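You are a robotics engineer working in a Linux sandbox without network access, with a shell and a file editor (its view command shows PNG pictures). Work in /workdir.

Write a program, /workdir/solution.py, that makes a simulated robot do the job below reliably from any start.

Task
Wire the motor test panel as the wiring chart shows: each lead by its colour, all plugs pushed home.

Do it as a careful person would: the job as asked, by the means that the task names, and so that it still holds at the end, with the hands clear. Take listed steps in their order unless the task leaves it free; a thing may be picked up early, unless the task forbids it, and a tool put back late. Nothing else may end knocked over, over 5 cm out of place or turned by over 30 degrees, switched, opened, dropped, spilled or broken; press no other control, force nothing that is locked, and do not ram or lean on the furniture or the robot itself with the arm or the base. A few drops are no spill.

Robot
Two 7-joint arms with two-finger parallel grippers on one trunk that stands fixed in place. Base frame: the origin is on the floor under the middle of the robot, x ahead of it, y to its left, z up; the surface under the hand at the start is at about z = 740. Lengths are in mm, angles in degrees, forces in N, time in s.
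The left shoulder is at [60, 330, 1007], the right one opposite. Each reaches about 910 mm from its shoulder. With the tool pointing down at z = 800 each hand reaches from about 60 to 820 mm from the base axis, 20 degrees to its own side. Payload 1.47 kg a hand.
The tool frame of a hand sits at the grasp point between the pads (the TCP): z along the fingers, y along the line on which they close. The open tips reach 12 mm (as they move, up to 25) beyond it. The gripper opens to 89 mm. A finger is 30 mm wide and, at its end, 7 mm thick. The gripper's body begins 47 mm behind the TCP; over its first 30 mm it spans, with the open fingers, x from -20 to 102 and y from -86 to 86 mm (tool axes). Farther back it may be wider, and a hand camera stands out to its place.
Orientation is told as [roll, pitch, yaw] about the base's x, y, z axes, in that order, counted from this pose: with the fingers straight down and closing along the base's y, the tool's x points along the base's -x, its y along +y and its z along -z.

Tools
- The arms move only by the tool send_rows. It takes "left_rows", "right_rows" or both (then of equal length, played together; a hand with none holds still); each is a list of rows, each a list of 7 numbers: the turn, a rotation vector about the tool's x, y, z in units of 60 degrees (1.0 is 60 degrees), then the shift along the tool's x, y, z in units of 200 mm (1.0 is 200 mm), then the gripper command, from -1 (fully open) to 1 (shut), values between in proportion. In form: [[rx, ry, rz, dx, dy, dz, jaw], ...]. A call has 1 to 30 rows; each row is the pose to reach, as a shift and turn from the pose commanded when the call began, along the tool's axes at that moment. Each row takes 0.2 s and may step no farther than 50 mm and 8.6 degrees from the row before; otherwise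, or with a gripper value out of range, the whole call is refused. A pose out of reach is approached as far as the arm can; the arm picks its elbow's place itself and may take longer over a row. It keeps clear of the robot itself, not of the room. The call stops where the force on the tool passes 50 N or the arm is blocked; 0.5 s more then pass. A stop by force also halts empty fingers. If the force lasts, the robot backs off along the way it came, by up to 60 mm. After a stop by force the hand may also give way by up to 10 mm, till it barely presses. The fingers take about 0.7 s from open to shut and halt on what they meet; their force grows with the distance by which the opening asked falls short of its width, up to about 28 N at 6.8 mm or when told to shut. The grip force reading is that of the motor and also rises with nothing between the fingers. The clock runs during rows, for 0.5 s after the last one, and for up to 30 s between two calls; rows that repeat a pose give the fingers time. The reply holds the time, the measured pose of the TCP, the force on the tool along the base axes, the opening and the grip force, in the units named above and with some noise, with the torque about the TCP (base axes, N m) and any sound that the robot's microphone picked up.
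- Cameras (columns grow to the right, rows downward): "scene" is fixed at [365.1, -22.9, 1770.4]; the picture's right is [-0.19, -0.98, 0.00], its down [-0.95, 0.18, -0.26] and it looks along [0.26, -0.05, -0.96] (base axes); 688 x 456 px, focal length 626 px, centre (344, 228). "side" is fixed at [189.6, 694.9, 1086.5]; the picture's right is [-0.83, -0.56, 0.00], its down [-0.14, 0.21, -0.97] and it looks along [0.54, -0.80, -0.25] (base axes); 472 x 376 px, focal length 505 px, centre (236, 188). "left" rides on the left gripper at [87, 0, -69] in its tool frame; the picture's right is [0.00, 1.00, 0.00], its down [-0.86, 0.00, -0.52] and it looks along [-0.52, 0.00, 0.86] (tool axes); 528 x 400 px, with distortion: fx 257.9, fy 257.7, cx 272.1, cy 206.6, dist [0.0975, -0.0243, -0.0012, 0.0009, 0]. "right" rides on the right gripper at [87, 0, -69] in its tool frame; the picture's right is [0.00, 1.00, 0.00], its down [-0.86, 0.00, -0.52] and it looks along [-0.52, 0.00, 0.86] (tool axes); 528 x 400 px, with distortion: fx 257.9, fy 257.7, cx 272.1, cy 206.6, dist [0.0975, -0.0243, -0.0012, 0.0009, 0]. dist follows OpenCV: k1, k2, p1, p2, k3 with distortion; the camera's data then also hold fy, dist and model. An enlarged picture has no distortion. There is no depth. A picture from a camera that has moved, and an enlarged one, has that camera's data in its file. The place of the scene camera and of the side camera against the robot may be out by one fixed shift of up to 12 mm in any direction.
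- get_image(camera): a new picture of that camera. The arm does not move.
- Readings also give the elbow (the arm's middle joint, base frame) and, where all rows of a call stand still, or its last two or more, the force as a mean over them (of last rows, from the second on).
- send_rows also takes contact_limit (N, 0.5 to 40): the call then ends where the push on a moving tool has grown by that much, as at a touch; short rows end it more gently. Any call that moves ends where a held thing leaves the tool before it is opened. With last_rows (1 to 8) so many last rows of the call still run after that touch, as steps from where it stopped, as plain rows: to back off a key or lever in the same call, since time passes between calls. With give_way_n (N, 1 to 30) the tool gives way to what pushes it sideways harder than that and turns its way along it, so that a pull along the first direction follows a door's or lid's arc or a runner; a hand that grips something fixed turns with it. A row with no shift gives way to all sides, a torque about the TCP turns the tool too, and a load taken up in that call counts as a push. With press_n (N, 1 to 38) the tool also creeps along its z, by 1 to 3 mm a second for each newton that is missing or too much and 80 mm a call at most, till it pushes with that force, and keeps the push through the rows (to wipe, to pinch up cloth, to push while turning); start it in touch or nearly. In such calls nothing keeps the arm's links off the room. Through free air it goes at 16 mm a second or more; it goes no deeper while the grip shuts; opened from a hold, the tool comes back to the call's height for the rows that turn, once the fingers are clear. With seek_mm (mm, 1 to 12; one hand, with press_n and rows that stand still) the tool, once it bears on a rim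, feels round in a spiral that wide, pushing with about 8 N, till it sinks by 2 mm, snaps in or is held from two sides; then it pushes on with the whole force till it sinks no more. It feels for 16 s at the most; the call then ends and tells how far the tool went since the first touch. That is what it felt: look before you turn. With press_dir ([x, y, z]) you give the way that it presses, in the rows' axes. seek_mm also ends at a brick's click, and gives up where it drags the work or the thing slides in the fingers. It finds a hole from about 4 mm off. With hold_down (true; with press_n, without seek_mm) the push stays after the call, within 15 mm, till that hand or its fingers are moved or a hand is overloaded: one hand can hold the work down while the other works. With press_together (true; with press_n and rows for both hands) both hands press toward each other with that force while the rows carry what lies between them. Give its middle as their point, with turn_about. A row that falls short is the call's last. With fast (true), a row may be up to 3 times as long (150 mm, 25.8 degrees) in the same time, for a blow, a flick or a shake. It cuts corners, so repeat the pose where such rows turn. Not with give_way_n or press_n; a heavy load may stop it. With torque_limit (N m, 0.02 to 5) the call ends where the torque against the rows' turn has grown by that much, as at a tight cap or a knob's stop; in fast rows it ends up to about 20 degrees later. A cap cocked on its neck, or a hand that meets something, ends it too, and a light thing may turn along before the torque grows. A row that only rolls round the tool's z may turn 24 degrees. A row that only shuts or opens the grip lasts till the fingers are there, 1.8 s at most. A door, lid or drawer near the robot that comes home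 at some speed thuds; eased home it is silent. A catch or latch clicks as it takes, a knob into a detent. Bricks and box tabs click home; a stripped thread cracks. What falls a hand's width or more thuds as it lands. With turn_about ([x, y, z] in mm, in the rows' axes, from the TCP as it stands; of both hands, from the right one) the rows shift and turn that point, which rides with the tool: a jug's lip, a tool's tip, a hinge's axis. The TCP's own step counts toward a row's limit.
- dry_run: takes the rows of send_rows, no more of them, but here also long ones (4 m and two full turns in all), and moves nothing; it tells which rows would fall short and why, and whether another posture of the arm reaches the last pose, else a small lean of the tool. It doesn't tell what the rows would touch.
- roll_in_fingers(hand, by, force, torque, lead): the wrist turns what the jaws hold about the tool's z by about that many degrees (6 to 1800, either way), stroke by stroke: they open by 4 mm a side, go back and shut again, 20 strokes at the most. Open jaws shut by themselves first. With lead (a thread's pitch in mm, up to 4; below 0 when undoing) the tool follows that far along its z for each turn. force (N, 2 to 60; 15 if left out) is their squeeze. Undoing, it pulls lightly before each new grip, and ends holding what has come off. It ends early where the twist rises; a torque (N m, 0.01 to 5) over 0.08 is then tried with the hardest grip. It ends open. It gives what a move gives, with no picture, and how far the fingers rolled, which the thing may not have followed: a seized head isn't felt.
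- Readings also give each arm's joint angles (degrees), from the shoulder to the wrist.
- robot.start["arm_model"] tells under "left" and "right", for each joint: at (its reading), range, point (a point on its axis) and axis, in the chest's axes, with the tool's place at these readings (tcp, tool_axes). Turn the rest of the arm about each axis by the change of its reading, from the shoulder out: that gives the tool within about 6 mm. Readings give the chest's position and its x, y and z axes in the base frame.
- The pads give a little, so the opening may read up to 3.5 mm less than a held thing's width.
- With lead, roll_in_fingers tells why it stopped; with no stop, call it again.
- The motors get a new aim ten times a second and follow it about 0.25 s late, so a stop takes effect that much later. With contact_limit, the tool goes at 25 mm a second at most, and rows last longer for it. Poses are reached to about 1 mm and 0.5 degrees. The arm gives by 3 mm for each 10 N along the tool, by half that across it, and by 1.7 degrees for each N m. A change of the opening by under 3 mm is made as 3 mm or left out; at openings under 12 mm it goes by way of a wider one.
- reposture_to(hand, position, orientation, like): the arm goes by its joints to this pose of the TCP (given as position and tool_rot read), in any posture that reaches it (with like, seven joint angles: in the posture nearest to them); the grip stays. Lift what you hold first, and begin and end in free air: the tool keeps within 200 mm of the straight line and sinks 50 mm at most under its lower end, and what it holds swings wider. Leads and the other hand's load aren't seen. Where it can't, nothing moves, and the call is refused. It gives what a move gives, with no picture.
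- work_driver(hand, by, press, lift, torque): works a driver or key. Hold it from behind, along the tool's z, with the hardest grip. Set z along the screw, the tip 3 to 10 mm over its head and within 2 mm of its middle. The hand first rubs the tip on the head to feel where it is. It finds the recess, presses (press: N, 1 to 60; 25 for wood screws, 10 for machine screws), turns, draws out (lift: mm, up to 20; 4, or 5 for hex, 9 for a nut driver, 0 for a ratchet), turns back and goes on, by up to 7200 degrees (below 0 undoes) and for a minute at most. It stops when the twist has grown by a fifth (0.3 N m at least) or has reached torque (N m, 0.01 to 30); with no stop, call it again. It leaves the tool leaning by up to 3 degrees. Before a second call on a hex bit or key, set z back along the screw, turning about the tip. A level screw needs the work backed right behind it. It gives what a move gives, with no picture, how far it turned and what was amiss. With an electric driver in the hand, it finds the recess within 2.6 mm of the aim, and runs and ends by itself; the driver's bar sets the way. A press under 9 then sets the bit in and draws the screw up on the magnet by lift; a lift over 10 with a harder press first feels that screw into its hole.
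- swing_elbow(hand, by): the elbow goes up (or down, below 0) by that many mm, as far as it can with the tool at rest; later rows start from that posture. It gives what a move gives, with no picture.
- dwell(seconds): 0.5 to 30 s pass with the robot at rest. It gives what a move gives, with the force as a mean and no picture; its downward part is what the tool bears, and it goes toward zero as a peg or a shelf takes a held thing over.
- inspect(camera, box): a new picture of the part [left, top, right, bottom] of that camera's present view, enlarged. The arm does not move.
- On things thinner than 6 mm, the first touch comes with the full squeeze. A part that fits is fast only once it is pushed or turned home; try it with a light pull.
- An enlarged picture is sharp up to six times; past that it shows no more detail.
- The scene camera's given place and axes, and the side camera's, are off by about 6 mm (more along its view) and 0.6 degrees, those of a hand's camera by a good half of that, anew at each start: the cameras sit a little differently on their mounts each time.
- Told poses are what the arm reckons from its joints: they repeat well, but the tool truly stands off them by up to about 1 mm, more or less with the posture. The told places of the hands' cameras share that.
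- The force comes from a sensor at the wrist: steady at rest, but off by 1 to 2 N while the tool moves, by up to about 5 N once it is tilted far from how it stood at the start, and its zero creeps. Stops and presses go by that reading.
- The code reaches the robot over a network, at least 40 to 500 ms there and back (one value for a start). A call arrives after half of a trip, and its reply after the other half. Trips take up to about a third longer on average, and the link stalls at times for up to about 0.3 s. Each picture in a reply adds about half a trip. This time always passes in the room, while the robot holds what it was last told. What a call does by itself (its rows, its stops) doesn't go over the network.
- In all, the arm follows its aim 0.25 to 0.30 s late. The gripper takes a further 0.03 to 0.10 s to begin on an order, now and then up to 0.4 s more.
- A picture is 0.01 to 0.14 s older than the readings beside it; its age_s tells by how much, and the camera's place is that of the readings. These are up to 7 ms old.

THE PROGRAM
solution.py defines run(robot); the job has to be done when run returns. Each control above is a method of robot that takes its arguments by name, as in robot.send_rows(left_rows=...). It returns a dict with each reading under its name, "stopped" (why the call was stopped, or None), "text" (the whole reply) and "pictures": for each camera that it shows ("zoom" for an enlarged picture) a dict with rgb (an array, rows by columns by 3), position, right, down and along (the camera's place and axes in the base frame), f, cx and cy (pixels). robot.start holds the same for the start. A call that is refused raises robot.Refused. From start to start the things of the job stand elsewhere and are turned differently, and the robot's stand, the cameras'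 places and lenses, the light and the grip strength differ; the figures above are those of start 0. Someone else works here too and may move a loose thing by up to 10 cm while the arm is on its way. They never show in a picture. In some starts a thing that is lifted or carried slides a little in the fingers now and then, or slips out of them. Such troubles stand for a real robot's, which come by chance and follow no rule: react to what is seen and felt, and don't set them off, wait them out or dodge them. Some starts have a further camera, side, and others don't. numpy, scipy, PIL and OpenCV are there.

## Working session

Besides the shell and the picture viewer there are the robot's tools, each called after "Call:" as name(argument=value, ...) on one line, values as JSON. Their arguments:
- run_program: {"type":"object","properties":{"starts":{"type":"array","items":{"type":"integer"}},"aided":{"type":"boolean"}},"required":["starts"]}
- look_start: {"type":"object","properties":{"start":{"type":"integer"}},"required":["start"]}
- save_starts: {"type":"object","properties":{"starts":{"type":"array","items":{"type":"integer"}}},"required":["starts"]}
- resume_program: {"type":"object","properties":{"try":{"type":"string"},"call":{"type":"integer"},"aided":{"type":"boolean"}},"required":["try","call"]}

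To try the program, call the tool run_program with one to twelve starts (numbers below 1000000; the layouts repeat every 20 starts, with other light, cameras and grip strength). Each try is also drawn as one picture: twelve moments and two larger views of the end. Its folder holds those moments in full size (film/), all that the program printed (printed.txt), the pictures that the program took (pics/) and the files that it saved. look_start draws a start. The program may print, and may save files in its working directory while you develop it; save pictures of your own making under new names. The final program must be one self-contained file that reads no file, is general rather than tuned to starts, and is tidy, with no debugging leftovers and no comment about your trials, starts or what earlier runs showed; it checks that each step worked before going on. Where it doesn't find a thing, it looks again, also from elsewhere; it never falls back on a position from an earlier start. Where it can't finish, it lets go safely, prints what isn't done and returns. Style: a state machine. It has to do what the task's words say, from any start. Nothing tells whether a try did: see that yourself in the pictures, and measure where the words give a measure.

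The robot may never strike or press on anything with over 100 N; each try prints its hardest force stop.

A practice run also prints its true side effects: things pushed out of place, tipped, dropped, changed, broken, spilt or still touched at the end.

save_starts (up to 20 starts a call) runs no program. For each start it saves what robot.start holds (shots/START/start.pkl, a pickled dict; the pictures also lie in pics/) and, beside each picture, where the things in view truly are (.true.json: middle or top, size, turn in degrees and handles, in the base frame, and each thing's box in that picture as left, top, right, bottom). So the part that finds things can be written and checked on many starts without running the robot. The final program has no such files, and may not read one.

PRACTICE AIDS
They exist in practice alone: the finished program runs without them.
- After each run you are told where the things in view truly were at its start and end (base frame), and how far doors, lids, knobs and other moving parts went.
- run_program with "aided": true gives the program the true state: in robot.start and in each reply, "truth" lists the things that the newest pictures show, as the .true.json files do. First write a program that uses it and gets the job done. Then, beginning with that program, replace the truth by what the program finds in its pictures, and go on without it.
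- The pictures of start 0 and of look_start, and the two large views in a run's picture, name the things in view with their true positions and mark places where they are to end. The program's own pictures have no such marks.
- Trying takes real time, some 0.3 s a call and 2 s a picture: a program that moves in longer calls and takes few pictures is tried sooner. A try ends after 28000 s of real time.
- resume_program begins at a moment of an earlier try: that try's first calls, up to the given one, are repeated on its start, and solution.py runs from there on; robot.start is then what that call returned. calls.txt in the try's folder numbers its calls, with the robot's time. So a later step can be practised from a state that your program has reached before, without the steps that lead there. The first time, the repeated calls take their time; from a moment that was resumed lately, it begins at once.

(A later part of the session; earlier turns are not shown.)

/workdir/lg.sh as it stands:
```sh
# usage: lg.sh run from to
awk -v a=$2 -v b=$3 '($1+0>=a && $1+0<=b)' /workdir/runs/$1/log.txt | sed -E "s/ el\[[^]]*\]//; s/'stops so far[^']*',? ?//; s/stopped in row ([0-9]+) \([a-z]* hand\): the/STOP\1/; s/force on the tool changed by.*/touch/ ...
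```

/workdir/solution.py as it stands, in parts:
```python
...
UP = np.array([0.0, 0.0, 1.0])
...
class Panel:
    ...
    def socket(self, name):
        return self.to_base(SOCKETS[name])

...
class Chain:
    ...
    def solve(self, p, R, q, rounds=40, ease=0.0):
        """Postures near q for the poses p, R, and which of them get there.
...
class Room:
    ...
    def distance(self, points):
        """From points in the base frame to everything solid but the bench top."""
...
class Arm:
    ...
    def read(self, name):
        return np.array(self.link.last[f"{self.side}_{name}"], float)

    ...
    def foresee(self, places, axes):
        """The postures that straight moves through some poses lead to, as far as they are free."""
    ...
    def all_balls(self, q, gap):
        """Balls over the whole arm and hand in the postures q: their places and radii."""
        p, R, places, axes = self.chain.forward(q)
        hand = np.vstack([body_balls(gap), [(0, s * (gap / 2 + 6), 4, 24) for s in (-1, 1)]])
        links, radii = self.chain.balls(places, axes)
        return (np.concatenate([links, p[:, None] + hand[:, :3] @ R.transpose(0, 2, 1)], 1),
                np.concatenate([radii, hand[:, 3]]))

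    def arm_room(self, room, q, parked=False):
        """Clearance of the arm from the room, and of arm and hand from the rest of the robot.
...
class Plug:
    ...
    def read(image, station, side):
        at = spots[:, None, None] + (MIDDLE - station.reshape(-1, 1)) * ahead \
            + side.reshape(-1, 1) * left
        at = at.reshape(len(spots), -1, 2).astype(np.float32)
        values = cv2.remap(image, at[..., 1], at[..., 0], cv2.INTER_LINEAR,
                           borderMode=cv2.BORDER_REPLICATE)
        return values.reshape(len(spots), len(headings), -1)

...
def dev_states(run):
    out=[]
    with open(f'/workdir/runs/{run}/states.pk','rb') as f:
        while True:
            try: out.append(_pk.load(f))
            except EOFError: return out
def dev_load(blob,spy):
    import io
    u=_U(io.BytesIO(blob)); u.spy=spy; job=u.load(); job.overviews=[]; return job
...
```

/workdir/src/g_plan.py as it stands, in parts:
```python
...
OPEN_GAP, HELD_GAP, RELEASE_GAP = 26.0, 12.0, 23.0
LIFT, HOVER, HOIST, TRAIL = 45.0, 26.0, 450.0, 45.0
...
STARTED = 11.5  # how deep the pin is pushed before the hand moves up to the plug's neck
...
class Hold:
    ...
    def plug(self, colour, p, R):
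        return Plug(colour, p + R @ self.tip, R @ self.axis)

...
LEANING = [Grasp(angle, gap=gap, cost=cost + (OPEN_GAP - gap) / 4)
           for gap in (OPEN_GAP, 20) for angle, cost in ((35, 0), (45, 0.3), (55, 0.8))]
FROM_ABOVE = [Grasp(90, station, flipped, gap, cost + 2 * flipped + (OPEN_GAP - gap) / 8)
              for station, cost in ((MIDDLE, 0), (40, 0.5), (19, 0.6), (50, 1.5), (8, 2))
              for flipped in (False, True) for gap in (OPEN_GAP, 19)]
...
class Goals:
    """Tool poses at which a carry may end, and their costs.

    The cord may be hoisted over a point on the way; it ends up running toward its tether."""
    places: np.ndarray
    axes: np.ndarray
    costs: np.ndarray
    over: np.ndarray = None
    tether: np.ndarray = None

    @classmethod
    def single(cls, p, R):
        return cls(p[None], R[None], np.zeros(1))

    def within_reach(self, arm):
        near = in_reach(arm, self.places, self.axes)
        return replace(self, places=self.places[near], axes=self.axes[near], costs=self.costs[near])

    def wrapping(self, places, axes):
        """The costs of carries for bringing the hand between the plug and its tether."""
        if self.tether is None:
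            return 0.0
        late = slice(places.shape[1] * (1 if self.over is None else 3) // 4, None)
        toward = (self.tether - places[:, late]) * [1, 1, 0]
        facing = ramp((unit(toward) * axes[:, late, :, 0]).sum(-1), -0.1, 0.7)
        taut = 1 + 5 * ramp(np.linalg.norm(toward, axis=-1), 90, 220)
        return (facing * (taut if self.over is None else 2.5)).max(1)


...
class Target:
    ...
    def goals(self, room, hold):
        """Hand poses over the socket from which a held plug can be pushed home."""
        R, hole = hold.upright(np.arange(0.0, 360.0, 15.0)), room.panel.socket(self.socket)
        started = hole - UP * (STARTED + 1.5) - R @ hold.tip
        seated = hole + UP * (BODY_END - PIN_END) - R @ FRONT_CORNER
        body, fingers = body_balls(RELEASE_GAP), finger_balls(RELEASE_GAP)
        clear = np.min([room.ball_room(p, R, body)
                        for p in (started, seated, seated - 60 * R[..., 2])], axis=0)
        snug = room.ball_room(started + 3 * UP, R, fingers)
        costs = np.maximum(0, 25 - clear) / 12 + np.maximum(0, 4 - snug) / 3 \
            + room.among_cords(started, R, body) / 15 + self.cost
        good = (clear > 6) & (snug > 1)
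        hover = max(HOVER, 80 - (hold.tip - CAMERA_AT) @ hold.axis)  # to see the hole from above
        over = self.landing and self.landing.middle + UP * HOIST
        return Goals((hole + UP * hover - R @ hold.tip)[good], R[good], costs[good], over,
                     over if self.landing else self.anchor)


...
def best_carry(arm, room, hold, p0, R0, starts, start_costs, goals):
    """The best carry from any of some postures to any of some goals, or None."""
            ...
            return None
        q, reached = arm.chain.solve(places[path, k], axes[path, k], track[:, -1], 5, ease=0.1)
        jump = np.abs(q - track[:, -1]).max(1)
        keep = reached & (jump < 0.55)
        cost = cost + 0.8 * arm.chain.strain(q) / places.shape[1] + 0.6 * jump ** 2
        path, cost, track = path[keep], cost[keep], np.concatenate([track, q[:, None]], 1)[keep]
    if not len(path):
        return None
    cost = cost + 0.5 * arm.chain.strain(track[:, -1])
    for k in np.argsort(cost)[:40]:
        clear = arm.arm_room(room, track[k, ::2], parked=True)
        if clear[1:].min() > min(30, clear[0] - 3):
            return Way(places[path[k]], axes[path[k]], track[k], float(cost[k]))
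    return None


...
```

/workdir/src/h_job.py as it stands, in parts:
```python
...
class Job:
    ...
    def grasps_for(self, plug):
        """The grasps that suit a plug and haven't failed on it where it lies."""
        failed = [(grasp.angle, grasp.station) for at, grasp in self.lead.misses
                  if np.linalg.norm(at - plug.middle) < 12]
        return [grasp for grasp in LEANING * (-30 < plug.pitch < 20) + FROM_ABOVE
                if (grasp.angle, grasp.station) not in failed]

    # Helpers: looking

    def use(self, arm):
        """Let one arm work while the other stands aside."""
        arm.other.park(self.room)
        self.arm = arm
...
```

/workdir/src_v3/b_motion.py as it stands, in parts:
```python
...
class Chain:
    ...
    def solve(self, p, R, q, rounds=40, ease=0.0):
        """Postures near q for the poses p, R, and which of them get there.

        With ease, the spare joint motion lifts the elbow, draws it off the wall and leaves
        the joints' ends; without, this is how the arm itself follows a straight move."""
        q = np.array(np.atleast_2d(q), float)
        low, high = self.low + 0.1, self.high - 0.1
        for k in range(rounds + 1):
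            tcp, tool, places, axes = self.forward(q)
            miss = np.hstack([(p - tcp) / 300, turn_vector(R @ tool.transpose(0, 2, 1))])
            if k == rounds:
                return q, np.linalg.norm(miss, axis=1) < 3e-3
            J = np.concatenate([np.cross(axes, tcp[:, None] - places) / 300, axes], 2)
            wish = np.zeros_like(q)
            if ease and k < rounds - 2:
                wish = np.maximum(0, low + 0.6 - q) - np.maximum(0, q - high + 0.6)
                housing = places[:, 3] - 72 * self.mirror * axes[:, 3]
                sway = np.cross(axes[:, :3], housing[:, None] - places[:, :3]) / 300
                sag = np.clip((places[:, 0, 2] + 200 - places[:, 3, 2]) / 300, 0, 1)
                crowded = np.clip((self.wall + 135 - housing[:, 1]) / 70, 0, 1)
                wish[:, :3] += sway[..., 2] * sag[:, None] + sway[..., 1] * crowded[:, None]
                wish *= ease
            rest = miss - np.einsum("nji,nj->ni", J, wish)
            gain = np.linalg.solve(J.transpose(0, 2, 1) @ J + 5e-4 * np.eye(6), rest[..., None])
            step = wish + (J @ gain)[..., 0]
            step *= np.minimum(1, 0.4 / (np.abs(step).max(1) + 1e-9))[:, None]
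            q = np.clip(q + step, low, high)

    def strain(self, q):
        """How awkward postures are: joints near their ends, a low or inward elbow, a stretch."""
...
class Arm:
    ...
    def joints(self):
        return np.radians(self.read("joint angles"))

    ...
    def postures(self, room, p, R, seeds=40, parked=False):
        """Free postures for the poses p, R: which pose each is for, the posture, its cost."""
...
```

```bash
cd /workdir && sh lg.sh 019_start0 611 630 260; cat > lj.py <<'E'
import sys,re,types
def load(name,n,state,src=None):
    src=open(src or f'/workdir/runs/{name}/solution.py').read()
    m=types.ModuleType('sol'); sys.modules['sol']=m; exec(src,m.__dict__)
    blob=[b for k,s,b in m.dev_states(name) if k==n and s==state][0]
    return m,m.dev_load(blob,None)
E
cat > k7.py <<'E'
import lj
m,job=lj.load('019_start0',622,'ENTER'); globals().update({k:v for k,v in m.__dict__.items() if not k.startswith('__')})
arm=job.arm; p,R=arm.pose; q=arm.joints
print(np.degrees(arm.chain.low),np.degrees(arm.chain.high)); print(np.degrees(q),p,job.socket,job.panel.socket(job.socket))
for dz in range(0,130,10):
    q,r=arm.chain.solve(p-UP*dz,R,q,4); print(dz,np.degrees(q),r,arm.arm_room(job.room,q))
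    points,radii=arm.all_balls(q,40.); print('   ',job.room.distance(points[:,:8])-radii[:8], points[0,:8,2]-740-radii[:8])
E
python3 k7.py
```

```text
611 t=1127.2 send r [468.3, 67.5, 769.9] [-0.2, 35.0, -24.3] F[ 0.3 -0.3 0.5] g11.5 q[ 29 49 6 81 26 72 -135] 
612 t=1130.2 send r [469.1, 67.6, 815.4] [-0.2, 35.0, -24.3] F[ 0.4 -0.4 0.6] g11.5 q[ 28 44 7 81 25 76 -133] {cl: 7} 
613 inspect 'right', 'box': [164, 177, 374, 336]} [TAKE]
614 t=1136.0 send r [460.6, 66.2, 928.4] [-0.1, 18.6, -12.2] F[0.6 0. 0.4] g11.5 q[ 34 30 6 83 12 80 -131] {cl: 7} 
615 t=1143.2 send r [420.8, 90.3, 1080.8] [0.7, -4.9, 6.5] F[-0.5 0.7 -0.1] g11.5 q[ 42 12 10 84 -5 80 -134] {cl: 7} 
616 t=1149.1 send r [374.4, 124.0, 1190.4] [0.8, -30.1, 24.9] F[-1.7 1.5 -0.6] g11.5 q[ 46 -4 15 94 -17 65 -140] {cl: 7} 
617 t=1151.6 send r [346.5, 149.5, 1176.9] [1.0, -50.1, 40.2] F[-2.4 2.3 -1.3] g11.5 q[ 46 -15 14 120 -25 29 -142] {cl: 7} 
618 t=1154.8 send r [350.3, 148.3, 1114.8] [2.0, -55.4, 43.5] F[-3.2 2.5 -0.9] g11.5 q[ 39 -14 17 132 -37 9 -133] {cl: 7} 
619 t=1155.9 repo r [350.5, 148.1, 1114.6] [2.0, -55.4, 43.5] F[-3.2 2.7 -1.6] g11.5 q[ 47 -14 10 131 -43 11 -129] like_err 1 
620 t=1162.4 send r [425.5, 58.1, 1032.7] [2.1, -55.4, 43.4] F[-2.8 3.1 -1.5] g11.5 q[ 19 -10 16 142 -58 -13 -126] {cl: 7} 
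621 t=1170.0 send r [523.1, -58.3, 951.7] [1.6, -55.0, 43.8] F[-3.1 2.7 -1.1] g11.5 q[ 1 7 12 142 -56 -31 -148] {cl: 7} 
622 t=1174.8 send r [574.1, -117.9, 897.2] [2.0, -55.4, 42.9] F[-3. 2.2 -1.1] g11.5 q[ -8 22 11 135 -59 -37 -157] {cl: 7} 
623 inspect 'right', 'box': [162, 176, 379, 340]} [ENTER]
624 inspect 'right', 'box': [89, 2, 290, 154]} [ENTER]
625 get_image 'scene'} [ENTER]
626 get_image 'right'} [ENTER]
627 get_image 'side'} [ENTER]
628 t=1177.8 send r [574.1, -117.9, 897.1] [2.0, -55.4, 42.9] F[-3.1 2.2 -1.1] g11.5 q[ -8 22 11 135 -59 -37 -157] {cl: 7} 
629 t=1182.6 send r [522.3, -58.1, 951.5] [2.0, -55.4, 43.4] F[-2.8 2.6 -1.4] g11.5 q[ -3 7 16 142 -55 -31 -150] {cl: 7} 
630 t=1190.3 send r [426.0, 59.0, 1032.3] [1.4, -55.0, 43.8] F[-3. 2.4 -1.5] g11.5 q[ 19 -10 16 140 -63 -12 -120] {cl: 7} 
[-175. -116. -175.   -3. -175.  -95. -175.] [175. 118. 175. 181. 175. 178. 175.]
[  -7.9   21.5   11.4  135.1  -59.   -36.9 -156.7] [ 574.1 -117.9  897.2] FUSE OUT [ 590.8 -100.7  784.7]
0 [[  -7.9   21.5   11.4  135.1  -58.9  -37.  -156.8]] [ True] [115.6]
    [[178.7 183.4 115.6 140.3 189.5 185.1 193.1 214.3]] [425.2 464.8 463.6 422.4 343.3 278.9 205.1 184.2]
10 [[  -7.    23.1   10.8  135.5  -56.5  -37.9 -159.6]] [ True] [116.6]
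    [[179.3 184.3 116.6 141.9 191.2 185.8 193.4 216.2]] [422.9 460.6 459.3 414.7 334.4 267.7 192.  173.1]
20 [[  -6.2   24.6   10.2  135.8  -54.3  -38.9 -162.2]] [ True] [117.7]
    [[179.9 185.4 117.7 143.5 192.9 186.6 193.9 218.1]] [420.3 456.  454.7 406.8 325.6 256.7 179.4 162.2]
30 [[  -5.4   26.2    9.7  135.9  -52.3  -39.9 -164.5]] [ True] [118.9]
    [[180.7 186.6 118.9 145.2 194.6 187.5 194.4 219.9]] [417.4 451.1 449.8 398.8 316.7 245.8 167.  151.6]
40 [[  -4.6   27.9    9.1  136.   -50.5  -41.  -166.7]] [ True] [120.2]
    [[181.6 187.9 120.2 146.9 196.3 188.4 195.1 221.6]] [414.3 445.8 444.5 390.6 307.7 235.1 154.9 141.1]
50 [[  -3.9   29.6    8.6  135.9  -48.9  -42.  -168.6]] [ True] [121.6]
    [[182.6 189.2 121.6 148.6 198.  189.4 195.7 223.2]] [410.9 440.2 438.9 382.2 298.7 224.4 143.1 130.6]
60 [[  -2.6   31.3    7.4  135.6  -47.6  -43.3 -169.3]] [False] [120.7]
    [[185.  192.3 124.6 151.6 200.3 190.8 196.2 224.3]] [407.4 434.3 433.5 374.2 289.7 214.1 131.8 120.4]
70 [[  -0.5   33.1    5.4  135.2  -46.7  -44.8 -169.3]] [False] [110.6]
    [[189.4 197.5 129.8 156.3 203.7 192.7 196.5 224.8]] [403.6 428.2 428.5 366.6 280.8 204.3 121.3 110.3]
80 [[   1.9   34.9    3.   134.6  -46.   -46.6 -169.3]] [False] [100.6]
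    [[194.9 204.1 136.3 162.  207.6 194.8 196.6 225. ]] [399.5 421.6 423.5 359.1 271.9 194.6 111.1 100.3]
90 [[   4.3   36.7    0.6  133.9  -45.4  -48.3 -169.3]] [False] [90.6]
    [[201.  211.2 143.5 168.1 211.7 197.  196.6 225. ]] [395.  414.6 418.2 351.5 262.9 185.  101.1  90.3]
100 [[   6.6   38.7   -1.6  133.1  -44.8  -50.  -169.3]] [False] [80.6]
    [[207.2 218.4 150.7 174.4 215.8 199.2 196.5 224.9]] [390.2 407.2 412.5 343.6 253.7 175.4  91.2  80.3]
110 [[   8.6   40.7   -3.6  132.3  -44.1  -51.7 -169.3]] [False] [70.6]
    [[213.2 225.4 157.9 180.5 219.8 201.4 196.4 224.8]] [385.  399.3 406.3 335.4 244.3 165.7  81.3  70.3]
120 [[  10.4   42.7   -5.4  131.4  -43.5  -53.3 -169.3]] [False] [60.6]
    [[219.  232.1 164.7 186.5 223.6 203.5 196.4 224.6]] [379.5 391.1 399.7 326.9 234.7 155.9  71.5  60.4]
```

```bash
cd /workdir && python3 story.py 019_start4 | cut -c1-400; cat sh.py; cat sc.py | head -30
```

```text
===== 019_start4

#44 red: r a35 c3.3(1.9) [462, -218, 745] h171 FUSE IN (315,-377, -130); seat -1.2 OK -0.2 
#112 red: r a35 c0.8(0.0) [352, -293, 745] h-147 SUPPLY OUT; gap 10.9 p(3,0) seat 0.6 OK -0.9 
#194 black: l a55 c5.5(1.2) [519, 207, 745] h164 MOTOR OUT (419,277, 110); [travel: shorter 29 4] [travel: shorter 29 2] [travel: by joints 29] seat -0.1 OK -0.9 
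#271 black: l a35 c0.6(0.0) [513, 110, 748] h119 SUPPLY IN; p-13/-14 seat 1.1 OK -0.9 
#342 blue: r a90/29.5 c11.1(3.4) [648, -294, 745] h-179 ('LAY', 485,-319, -158) METER IN (640,-502, -90); LAY#367 LET_GO#373 
#377 blue: r a35 c4.1(2.5) [489, -318, 746] h-164 METER IN (311,-273, -160); p-3/-6 seat 0.4 OK -0.9 
#449 blue: r a35 c2.5(0.0) [361, -208, 746] h-164 LAMP OUT; p-7/-6 gap 12.5 seat 0.4 OK -0.5 
#519 yellow: l a90/29.5 c9.1(2.0) [656, 137, 745] h-176 ('LAY', 574,130, -135) FUSE OUT (314,116, 130); short 5.1 LET_GO#543 
#546 yellow: l a90/40 c10.1(3.8) [656, 137, 745] h-176 ('LAY', 514,130, -158) FUSE OUT (419,177, 110); short 4.8 LET_GO#567 
#570 yellow: l a90/19f c13.6(3.9) [656, 137, 745] h-176 ('LAY', 514,190, 135) LAMP IN (371,259, 140); short 4.4 LET_GO#593 
#596 yellow: l a90/50 c12.7(5.1) [656, 137, 745] h-175 ('LAY', 514,130, -158) FUSE OUT (419,177, 110); short 4.6 LET_GO#619 
#622 yellow: l a90/8 c11.6(4.2) [656, 137, 745] h-175 ('LAY', 424,69, 180) FUSE OUT (314,116, 130); short 1.9 LAY#643 LET_GO#649 
#653 yellow: r a35 c6.2(4.7) [518, 90, 749] h-35 FUSE OUT (314,116, 130); l a35 c6.0(4.4) [516, 90, 745] h-34 LAMP IN (295,-26, -170); seat 0.3 OK -0.7 
#746 yellow: l a90/19 c6.6(0.0) [499, -2, 770] h-133 ('LAY', 424,9, -135) FUSE OUT; p-4/-4 LET_GO#772 
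#775 yellow: l a90/8 c7.2(0.1) [500, -1, 767] h-135 ('LAY', 424,9, -135) FUSE OUT; p-10/-11 gap 12.5 LAY#801 LET_GO#807 
#811 yellow: l a45 c1.9(0.6) [468, 20, 747] h-156 FUSE OUT; p-10/-9 seat -0.8 OK -0.1 
#884 green: x r a55 c3.6(2.1) [568, -304, 745] h-84 METER OUT (295,-256, -170); seat 0.2 OK -0.4 
#953 green: r a55 c1.7(0.0) [414, -171, 746] h171 MOTOR IN; seat 0.7 OK -0.8 CHECK#1025 FINISH#1054
import sys; from ld import *; from mont import mont
def show(run,ns,cols=4,scale=0.7):
    S={s['n']:s for s in load(run)}; ims=[]
    for n in ns:
        n=min(S,key=lambda k:(abs(k-n),k)); im=S[n]['rgb'][:,:,::-1].copy(); cv2.putText(im,f"{run[4:]} {n} {S[n]['tag']}",(5,18),0,0.6,(255,0,255),2); ims.append(im)
    return ims
if __name__=='__main__':
    ims=[]
    for a in sys.argv[3:]:
        r,ns=a.split(':'); ims+=show(r,[int(x) for x in ns.split(',')])
    mont('v/m.png',ims,int(sys.argv[1]),float(sys.argv[2]))
# crop scene pictures round the panel: sc.py cols scale run:n,n ...
import sys; from ld import *; from mont import mont
exec(open('common.py').read().split('def calviews')[0])
import re
ims=[]
for a in sys.argv[3:]:
    r,ns=a.split(':'); S=[s for s in load(r) if s['cam']=='scene']
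    t=[l for l in open(f'runs/{r}/notes.txt') if l.startswith('   panel')]
    c=[float(x) for x in re.search(r'\[(.*?)\]',t[0])[1].split()] if t else [590,0,785]
    for n in map(int,ns.split(',')):
        s=min(S,key=lambda s:abs(s['n']-n)); v=View(s)
        g=plane_grid(np.array([c[0]-60,c[1]-20,760.]),(260,400),1.25)[::-1,::-1].copy()
        im=v.sample(s['rgb'],g)[:,:,::-1].copy(); cv2.putText(im,f"{r[4:]} {s['n']} {s['tag']}",(5,18),0,0.6,(255,0,255),2); ims.append(im)
mont('v/m.png',ims,int(sys.argv[1]),float(sys.argv[2]))
```

```bash
cd /workdir && awk '/#519 FIND/,/#653 FIND/' runs/019_start4/notes.txt | cut -c1-200 | head -60
```

```text
-- 969s #519 FIND yellow [1640]
   spot 0.82 fit 0.64 at [653.  136.5 744.9] h-176 p-0 err [-0.   0.5 -1.1] tilt 90
   spot 0.77 fit 0.77 at [652.9  93.4 747.9] h-176 p-16 err [-3.1  0.4  1.9] tilt 90
-- 980s #530 PLAN yellow [1651]
   plan left Grasp(angle=90, station=29.5, flipped=False, gap=26.0, cost=0.0) cost 9.1 (2.0) [656.  136.7 744.9] -176 -> ('LAY', array([574.5, 130.3, 744.9]), -135) FUSE OUT (array([314.5, 116.8, 744.
-- 980s #530 TAKE yellow [1658]
   refit 0.68 moved [-0.1 -0.3  0. ] pitch -0 -0 bed -0.7 views 2 at [652.9 136.3 744.9] h-176 p-0 err [-0.1  0.3 -1.1] tilt 90
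   down: short 5.1 off [ 0.6 -0.2  5.1]
-- 1005s #543 LET_GO yellow [1681]
-- 1015s #546 CHOOSE yellow [1690]
-- 1015s #546 FIND yellow [1690]
   spot 0.75 fit 0.63 at [655.2  93.4 744.9] h-177 p0 err [-0.8  0.4 -1.1] tilt 90
   spot 0.74 fit 0.64 at [652.5 136.6 744.9] h-176 p0 err [-0.5  0.6 -1.1] tilt 90
-- 1019s #554 PLAN yellow [1697]
   plan left Grasp(angle=90, station=40, flipped=False, gap=26.0, cost=0.5) cost 10.1 (3.8) [655.5 136.8 744.9] -176 -> ('LAY', array([514.5, 130.1, 744.9]), -158) FUSE OUT (array([419.7, 177.8, 744.9
-- 1019s #554 TAKE yellow [1701]
   refit 0.66 moved [ 0.1 -0.4  0. ] pitch 0 0 bed -0.7 views 2 at [652.6 136.2 744.9] h-176 p0 err [-0.4  0.2 -1.1] tilt 90
   down: short 4.8 off [-0.2 -0.2  4.8]
-- 1041s #567 LET_GO yellow [1722]
-- 1051s #570 CHOOSE yellow [1731]
-- 1051s #570 FIND yellow [1731]
   spot 0.78 fit 0.62 at [652.8 136.8 744.9] h-176 p-0 err [-0.2  0.8 -1.1] tilt 90
   spot 0.77 fit 0.64 at [655.3  93.8 744.9] h-177 p-0 err [-0.7  0.8 -1.1] tilt 90
-- 1055s #578 PLAN yellow [1738]
   plan left Grasp(angle=90, station=19, flipped=True, gap=26.0, cost=2.6) cost 13.6 (3.9) [655.8 137.1 744.9] -176 -> ('LAY', array([514.4, 190.1, 744.9]), 135) LAMP IN (array([371.1, 259.8, 744.9]),
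-- 1055s #578 TAKE yellow [1744]
   refit 0.81 moved [0.2 0.  0. ] pitch -0 0 bed -0.9 views 2 at [653.1 136.9 744.9] h-176 p0 err [ 0.1  0.9 -1.1] tilt 90
   down: short 4.4 off [-0.1  0.   4.4]
-- 1083s #593 LET_GO yellow [1768]
-- 1093s #596 CHOOSE yellow [1777]
-- 1093s #596 FIND yellow [1777]
   spot 0.84 fit 0.65 at [653.2 136.5 744.9] h-175 p0 err [-0.8  0.5 -1.1] tilt 90
   spot 0.82 fit 0.62 at [655.8  93.3 744.9] h-178 p0 err [-0.2  0.3 -1.1] tilt 90
-- 1096s #604 PLAN yellow [1784]
   plan left Grasp(angle=90, station=50, flipped=False, gap=26.0, cost=1.5) cost 12.7 (5.1) [656.2 136.8 744.9] -175 -> ('LAY', array([514.5, 130.1, 744.9]), -158) FUSE OUT (array([419.7, 177.8, 744.9
-- 1096s #604 TAKE yellow [1788]
   refit 0.63 moved [0.2 0.2 0. ] pitch 0 -0 bed 0.6 views 2 at [653.5 136.7 744.9] h-175 p-0 err [-0.5  0.7 -1.1] tilt 90
   down: short 4.6 off [ 0.  -0.5  4.6]
-- 1124s #619 LET_GO yellow [1814]
-- 1134s #622 CHOOSE yellow [1826]
-- 1134s #622 FIND yellow [1826]
   spot 0.76 fit 0.64 at [655.6  93.1 744.9] h-177 p-0 err [-0.4  0.1 -1.1] tilt 90
   spot 0.76 fit 0.65 at [653.  136.4 744.9] h-175 p-0 err [-1.   0.4 -1.1] tilt 90
-- 1138s #630 PLAN yellow [1833]
   plan left Grasp(angle=90, station=8, flipped=False, gap=26.0, cost=2.0) cost 11.6 (4.2) [656.  136.7 744.9] -175 -> ('LAY', array([424.6,  69.9, 744.9]), 180) FUSE OUT (array([314.5, 116.8, 744.9])
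-- 1138s #630 TAKE yellow [1843]
   refit 0.66 moved [-0.2 -0.5  0. ] pitch -0 0 bed -0.7 views 2 at [652.8 135.9 744.9] h-175 p0 err [-1.2 -0.1 -1.1] tilt 90
   down: short 1.9 off [ 0.4 -0.2  1.9]
   gap 11.6
   hold 0.74 moved [-0.9 -0.7  0.1] free 0.76 [-4.2 -0.6  4.5] a87 at [653.6 136.  789.7] h-173 p-0 err [ 0.6  0.  -0.3] tilt 90
-- 1172s #643 LAY yellow [1876]
-- 1188s #649 LET_GO yellow [1907]
   let go at [422.   70.8 747.1] h-180 p-0 err [-0.  -0.2 -0.9] tilt 89
-- 1199s #653 CHOOSE yellow [1920]
-- 1199s #653 FIND yellow [1920]
```

```bash
cd /workdir && rm -rf src_v4 && cp -r src src_v4 && python3 - <<'E'
import re
def sub(f,a,b,n=1):
    s=open(f).read(); assert s.count(a)>=1,(f,a); open(f,'w').write(s.replace(a,b,n))
sub('src/b_motion.py','''        low, high = self.low + 0.1, self.high - 0.1
        for k''','''        low, high, loose = self.low + 0.1, self.high - 0.1, np.ones(q.shape, bool)
        for k''')
sub('src/b_motion.py','''            J = np.concatenate([np.cross(axes, tcp[:, None] - places) / 300, axes], 2)
''','''            J = np.concatenate([np.cross(axes, tcp[:, None] - places) / 300, axes], 2)
            J *= loose[..., None]
''')
sub('src/b_motion.py','''            q = np.clip(q + step, low, high)
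''','''            loose = (q + step >= low) & (q + step <= high)
            q = np.clip(q + step, low, high)
''')
sub('src/g_plan.py','''    The cord may be hoisted over a point on the way; it ends up running toward its tether."""''',
'''    The cord may be hoisted over a point on the way; it ends up running toward its tether.
    From a goal the hand has to be able to go on down by sink."""''')
sub('src/g_plan.py','''    costs: np.ndarray
    over: np.ndarray = None
''','''    costs: np.ndarray
    sink: float = LIFT
    over: np.ndarray = None
''')
sub('src/g_plan.py','''R[good], costs[good], over,
                     over if self.landing else self.anchor)''','''R[good], costs[good],
                     hover + STARTED, over, over if self.landing else self.anchor)''')
sub('src/g_plan.py','''    cost = cost + 0.5 * arm.chain.strain(track[:, -1])
    for k in np.argsort(cost)[:40]:
        clear = arm.arm_room(room, track[k, ::2], parked=True)
''','''    down, reached = arm.chain.solve(places[path, -1] - UP * goals.sink, axes[path, -1],
                                    track[:, -1], 6)
    cost = cost + 0.5 * np.maximum(arm.chain.strain(track[:, -1]), arm.chain.strain(down))
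    for k in np.flatnonzero(reached)[np.argsort(cost[reached])[:40]]:
        clear = arm.arm_room(room, np.vstack([track[k, ::2], down[k]]), parked=True)
''')
sub('src/h_job.py','''        """The grasps that suit a plug and haven't failed on it where it lies."""
        failed = [(grasp.angle, grasp.station) for at, grasp in self.lead.misses
                  if np.linalg.norm(at - plug.middle) < 12]
        return [grasp for grasp in LEANING * (-30 < plug.pitch < 20) + FROM_ABOVE
                if (grasp.angle, grasp.station) not in failed]
''','''        """The grasps that suit a plug and haven't failed on it where it lies.

        Each failure makes the plug dearer, and by turns the narrow or the wide opening cheaper."""
        failed = [(grasp.angle, grasp.station) for at, grasp in self.lead.misses
                  if np.linalg.norm(at - plug.middle) < 12]
        grasps = [replace(grasp, cost=grasp.cost + 2.5 * len(failed)
                          + 2 * (len(failed) % 2) * (grasp.gap == OPEN_GAP))
                  for grasp in LEANING * (-30 < plug.pitch < 20) + FROM_ABOVE
                  if (grasp.angle, grasp.station) not in failed]
        return sorted(grasps, key=lambda grasp: grasp.cost)
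''')
E
sh mk.sh; cat p2.py; cat > k7.py <<'E'
import lj,time
m,job=lj.load('019_start0',613,'CARRY','solution.py'); globals().update({k:v for k,v in m.__dict__.items() if not k.startswith('__')})
arm=job.arm
for t in job.targets[:3]:
    t0=time.time()
    way=best_carry(arm,job.room,job.hold,*arm.pose,arm.joints[None],np.zeros(1),t.goals(job.room,job.hold).within_reach(arm))
    print(t.socket,way and (way.cost,np.degrees(way.postures[-1])),time.time()-t0)
m,job=lj.load('019_start0',622,'ENTER','solution.py')
arm=job.arm; p,R=arm.pose; q=arm.joints
print(np.degrees(arm.foresee([p-UP*110],[R])))
E
python3 k7.py
```

```text
exec(open('p1.py').read().split("if __name__")[0])
def homes(arms,panel):
    room=Room(panel)
    for a in arms: a.chain.wall=panel.to_base([0,RIGHT_WALL,0])[1]
    for a in arms:
        spot=a.chain.points[0]+[240,0,90]; spot[1]=max(spot[1]+a.sign*30,a.chain.wall+170)
        w,q,c=a.postures(room,np.tile(spot,(3,1)),tool_axes(-a.sign*np.array([45.,90,135]),0)); k,way=a.route(room,q,c); a.home=q[k]
        a.link.last[a.side+'_joint angles']=np.degrees(q[k])
    return [np.degrees(a.home).round() for a in arms]
def desc(pl):
    if not pl: return 'NONE'
    s=f'{pl.arm.side[0]} a{pl.grasp.angle} c{pl.way.cost:.1f}({pl.target.cost:.1f}) {pl.target.socket}'
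    if pl.place: return s+f' LAY {pl.place.middle[:2].round()} h{heading_of(pl.place.axis):.0f}'
    return s+f' lean {heading_of(pl.way.axes[-1][:,0]):.0f}'+(f' land {heading_of(pl.target.landing.axis):.0f}' if pl.target.landing else '')
if __name__=='__main__':
  for k in map(int,sys.argv[1:]):
    arms,panel,T=setup(k); print('start',k,panel.pose,homes(arms,panel)); filled=[]
    cl=lambda g:np.zeros(g.shape[:-1])
    for c,socks in WIRING.items():
        room=Room(panel,filled); plugs=[]
        for t in [t for t in T if t['name'].startswith(c)][:2]:
            a=level(t['yaw']-90); plugs.append(Plug(c,np.array(t['centre'])+a*26.5,a))
        if not plugs: continue
        t0=time.time(); tg=hoist_targets(arms,room,plugs[0],cl); t1=time.time()
        s=f'  {c:6} {plugs[0].middle[:2].round()} h{heading_of(plugs[0].axis):4.0f} ({t1-t0:.0f}s) '
        pl=plan_plug(arms,room,plugs,tg+[Target(n,cost=12) for n in socks],cl,lambda p:LEANING+FROM_ABOVE)
        s+=desc(pl)+f' ({time.time()-t1:.0f}s)'
        if pl and pl.target.landing:
            f=pl.target.socket; o=[n for n in socks if n!=f][0]
            s+=' | '+desc(plan_plug(arms,Room(panel,filled+[f]),[landed(pl.target.landing)],[Target(o,panel.socket(f))],cl,lambda p:LEANING+FROM_ABOVE))
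        print(s,flush=True); filled+=socks
FUSE OUT (6.096856958227909, array([  42.4,    8.6,  -15.7,  130.6, -116.7,   22.3,  -42.5])) 0.13217377662658691
LAMP IN None 0.06607794761657715
LAMP IN (6.101017967578985, array([ 52.4,  44. , -11.7,  81.1, -63.8,  43. , -73.9])) 0.0744624137878418
[[  10.4   40.8   -5.6  132.1  -44.4  -52.4 -169.3]]
```

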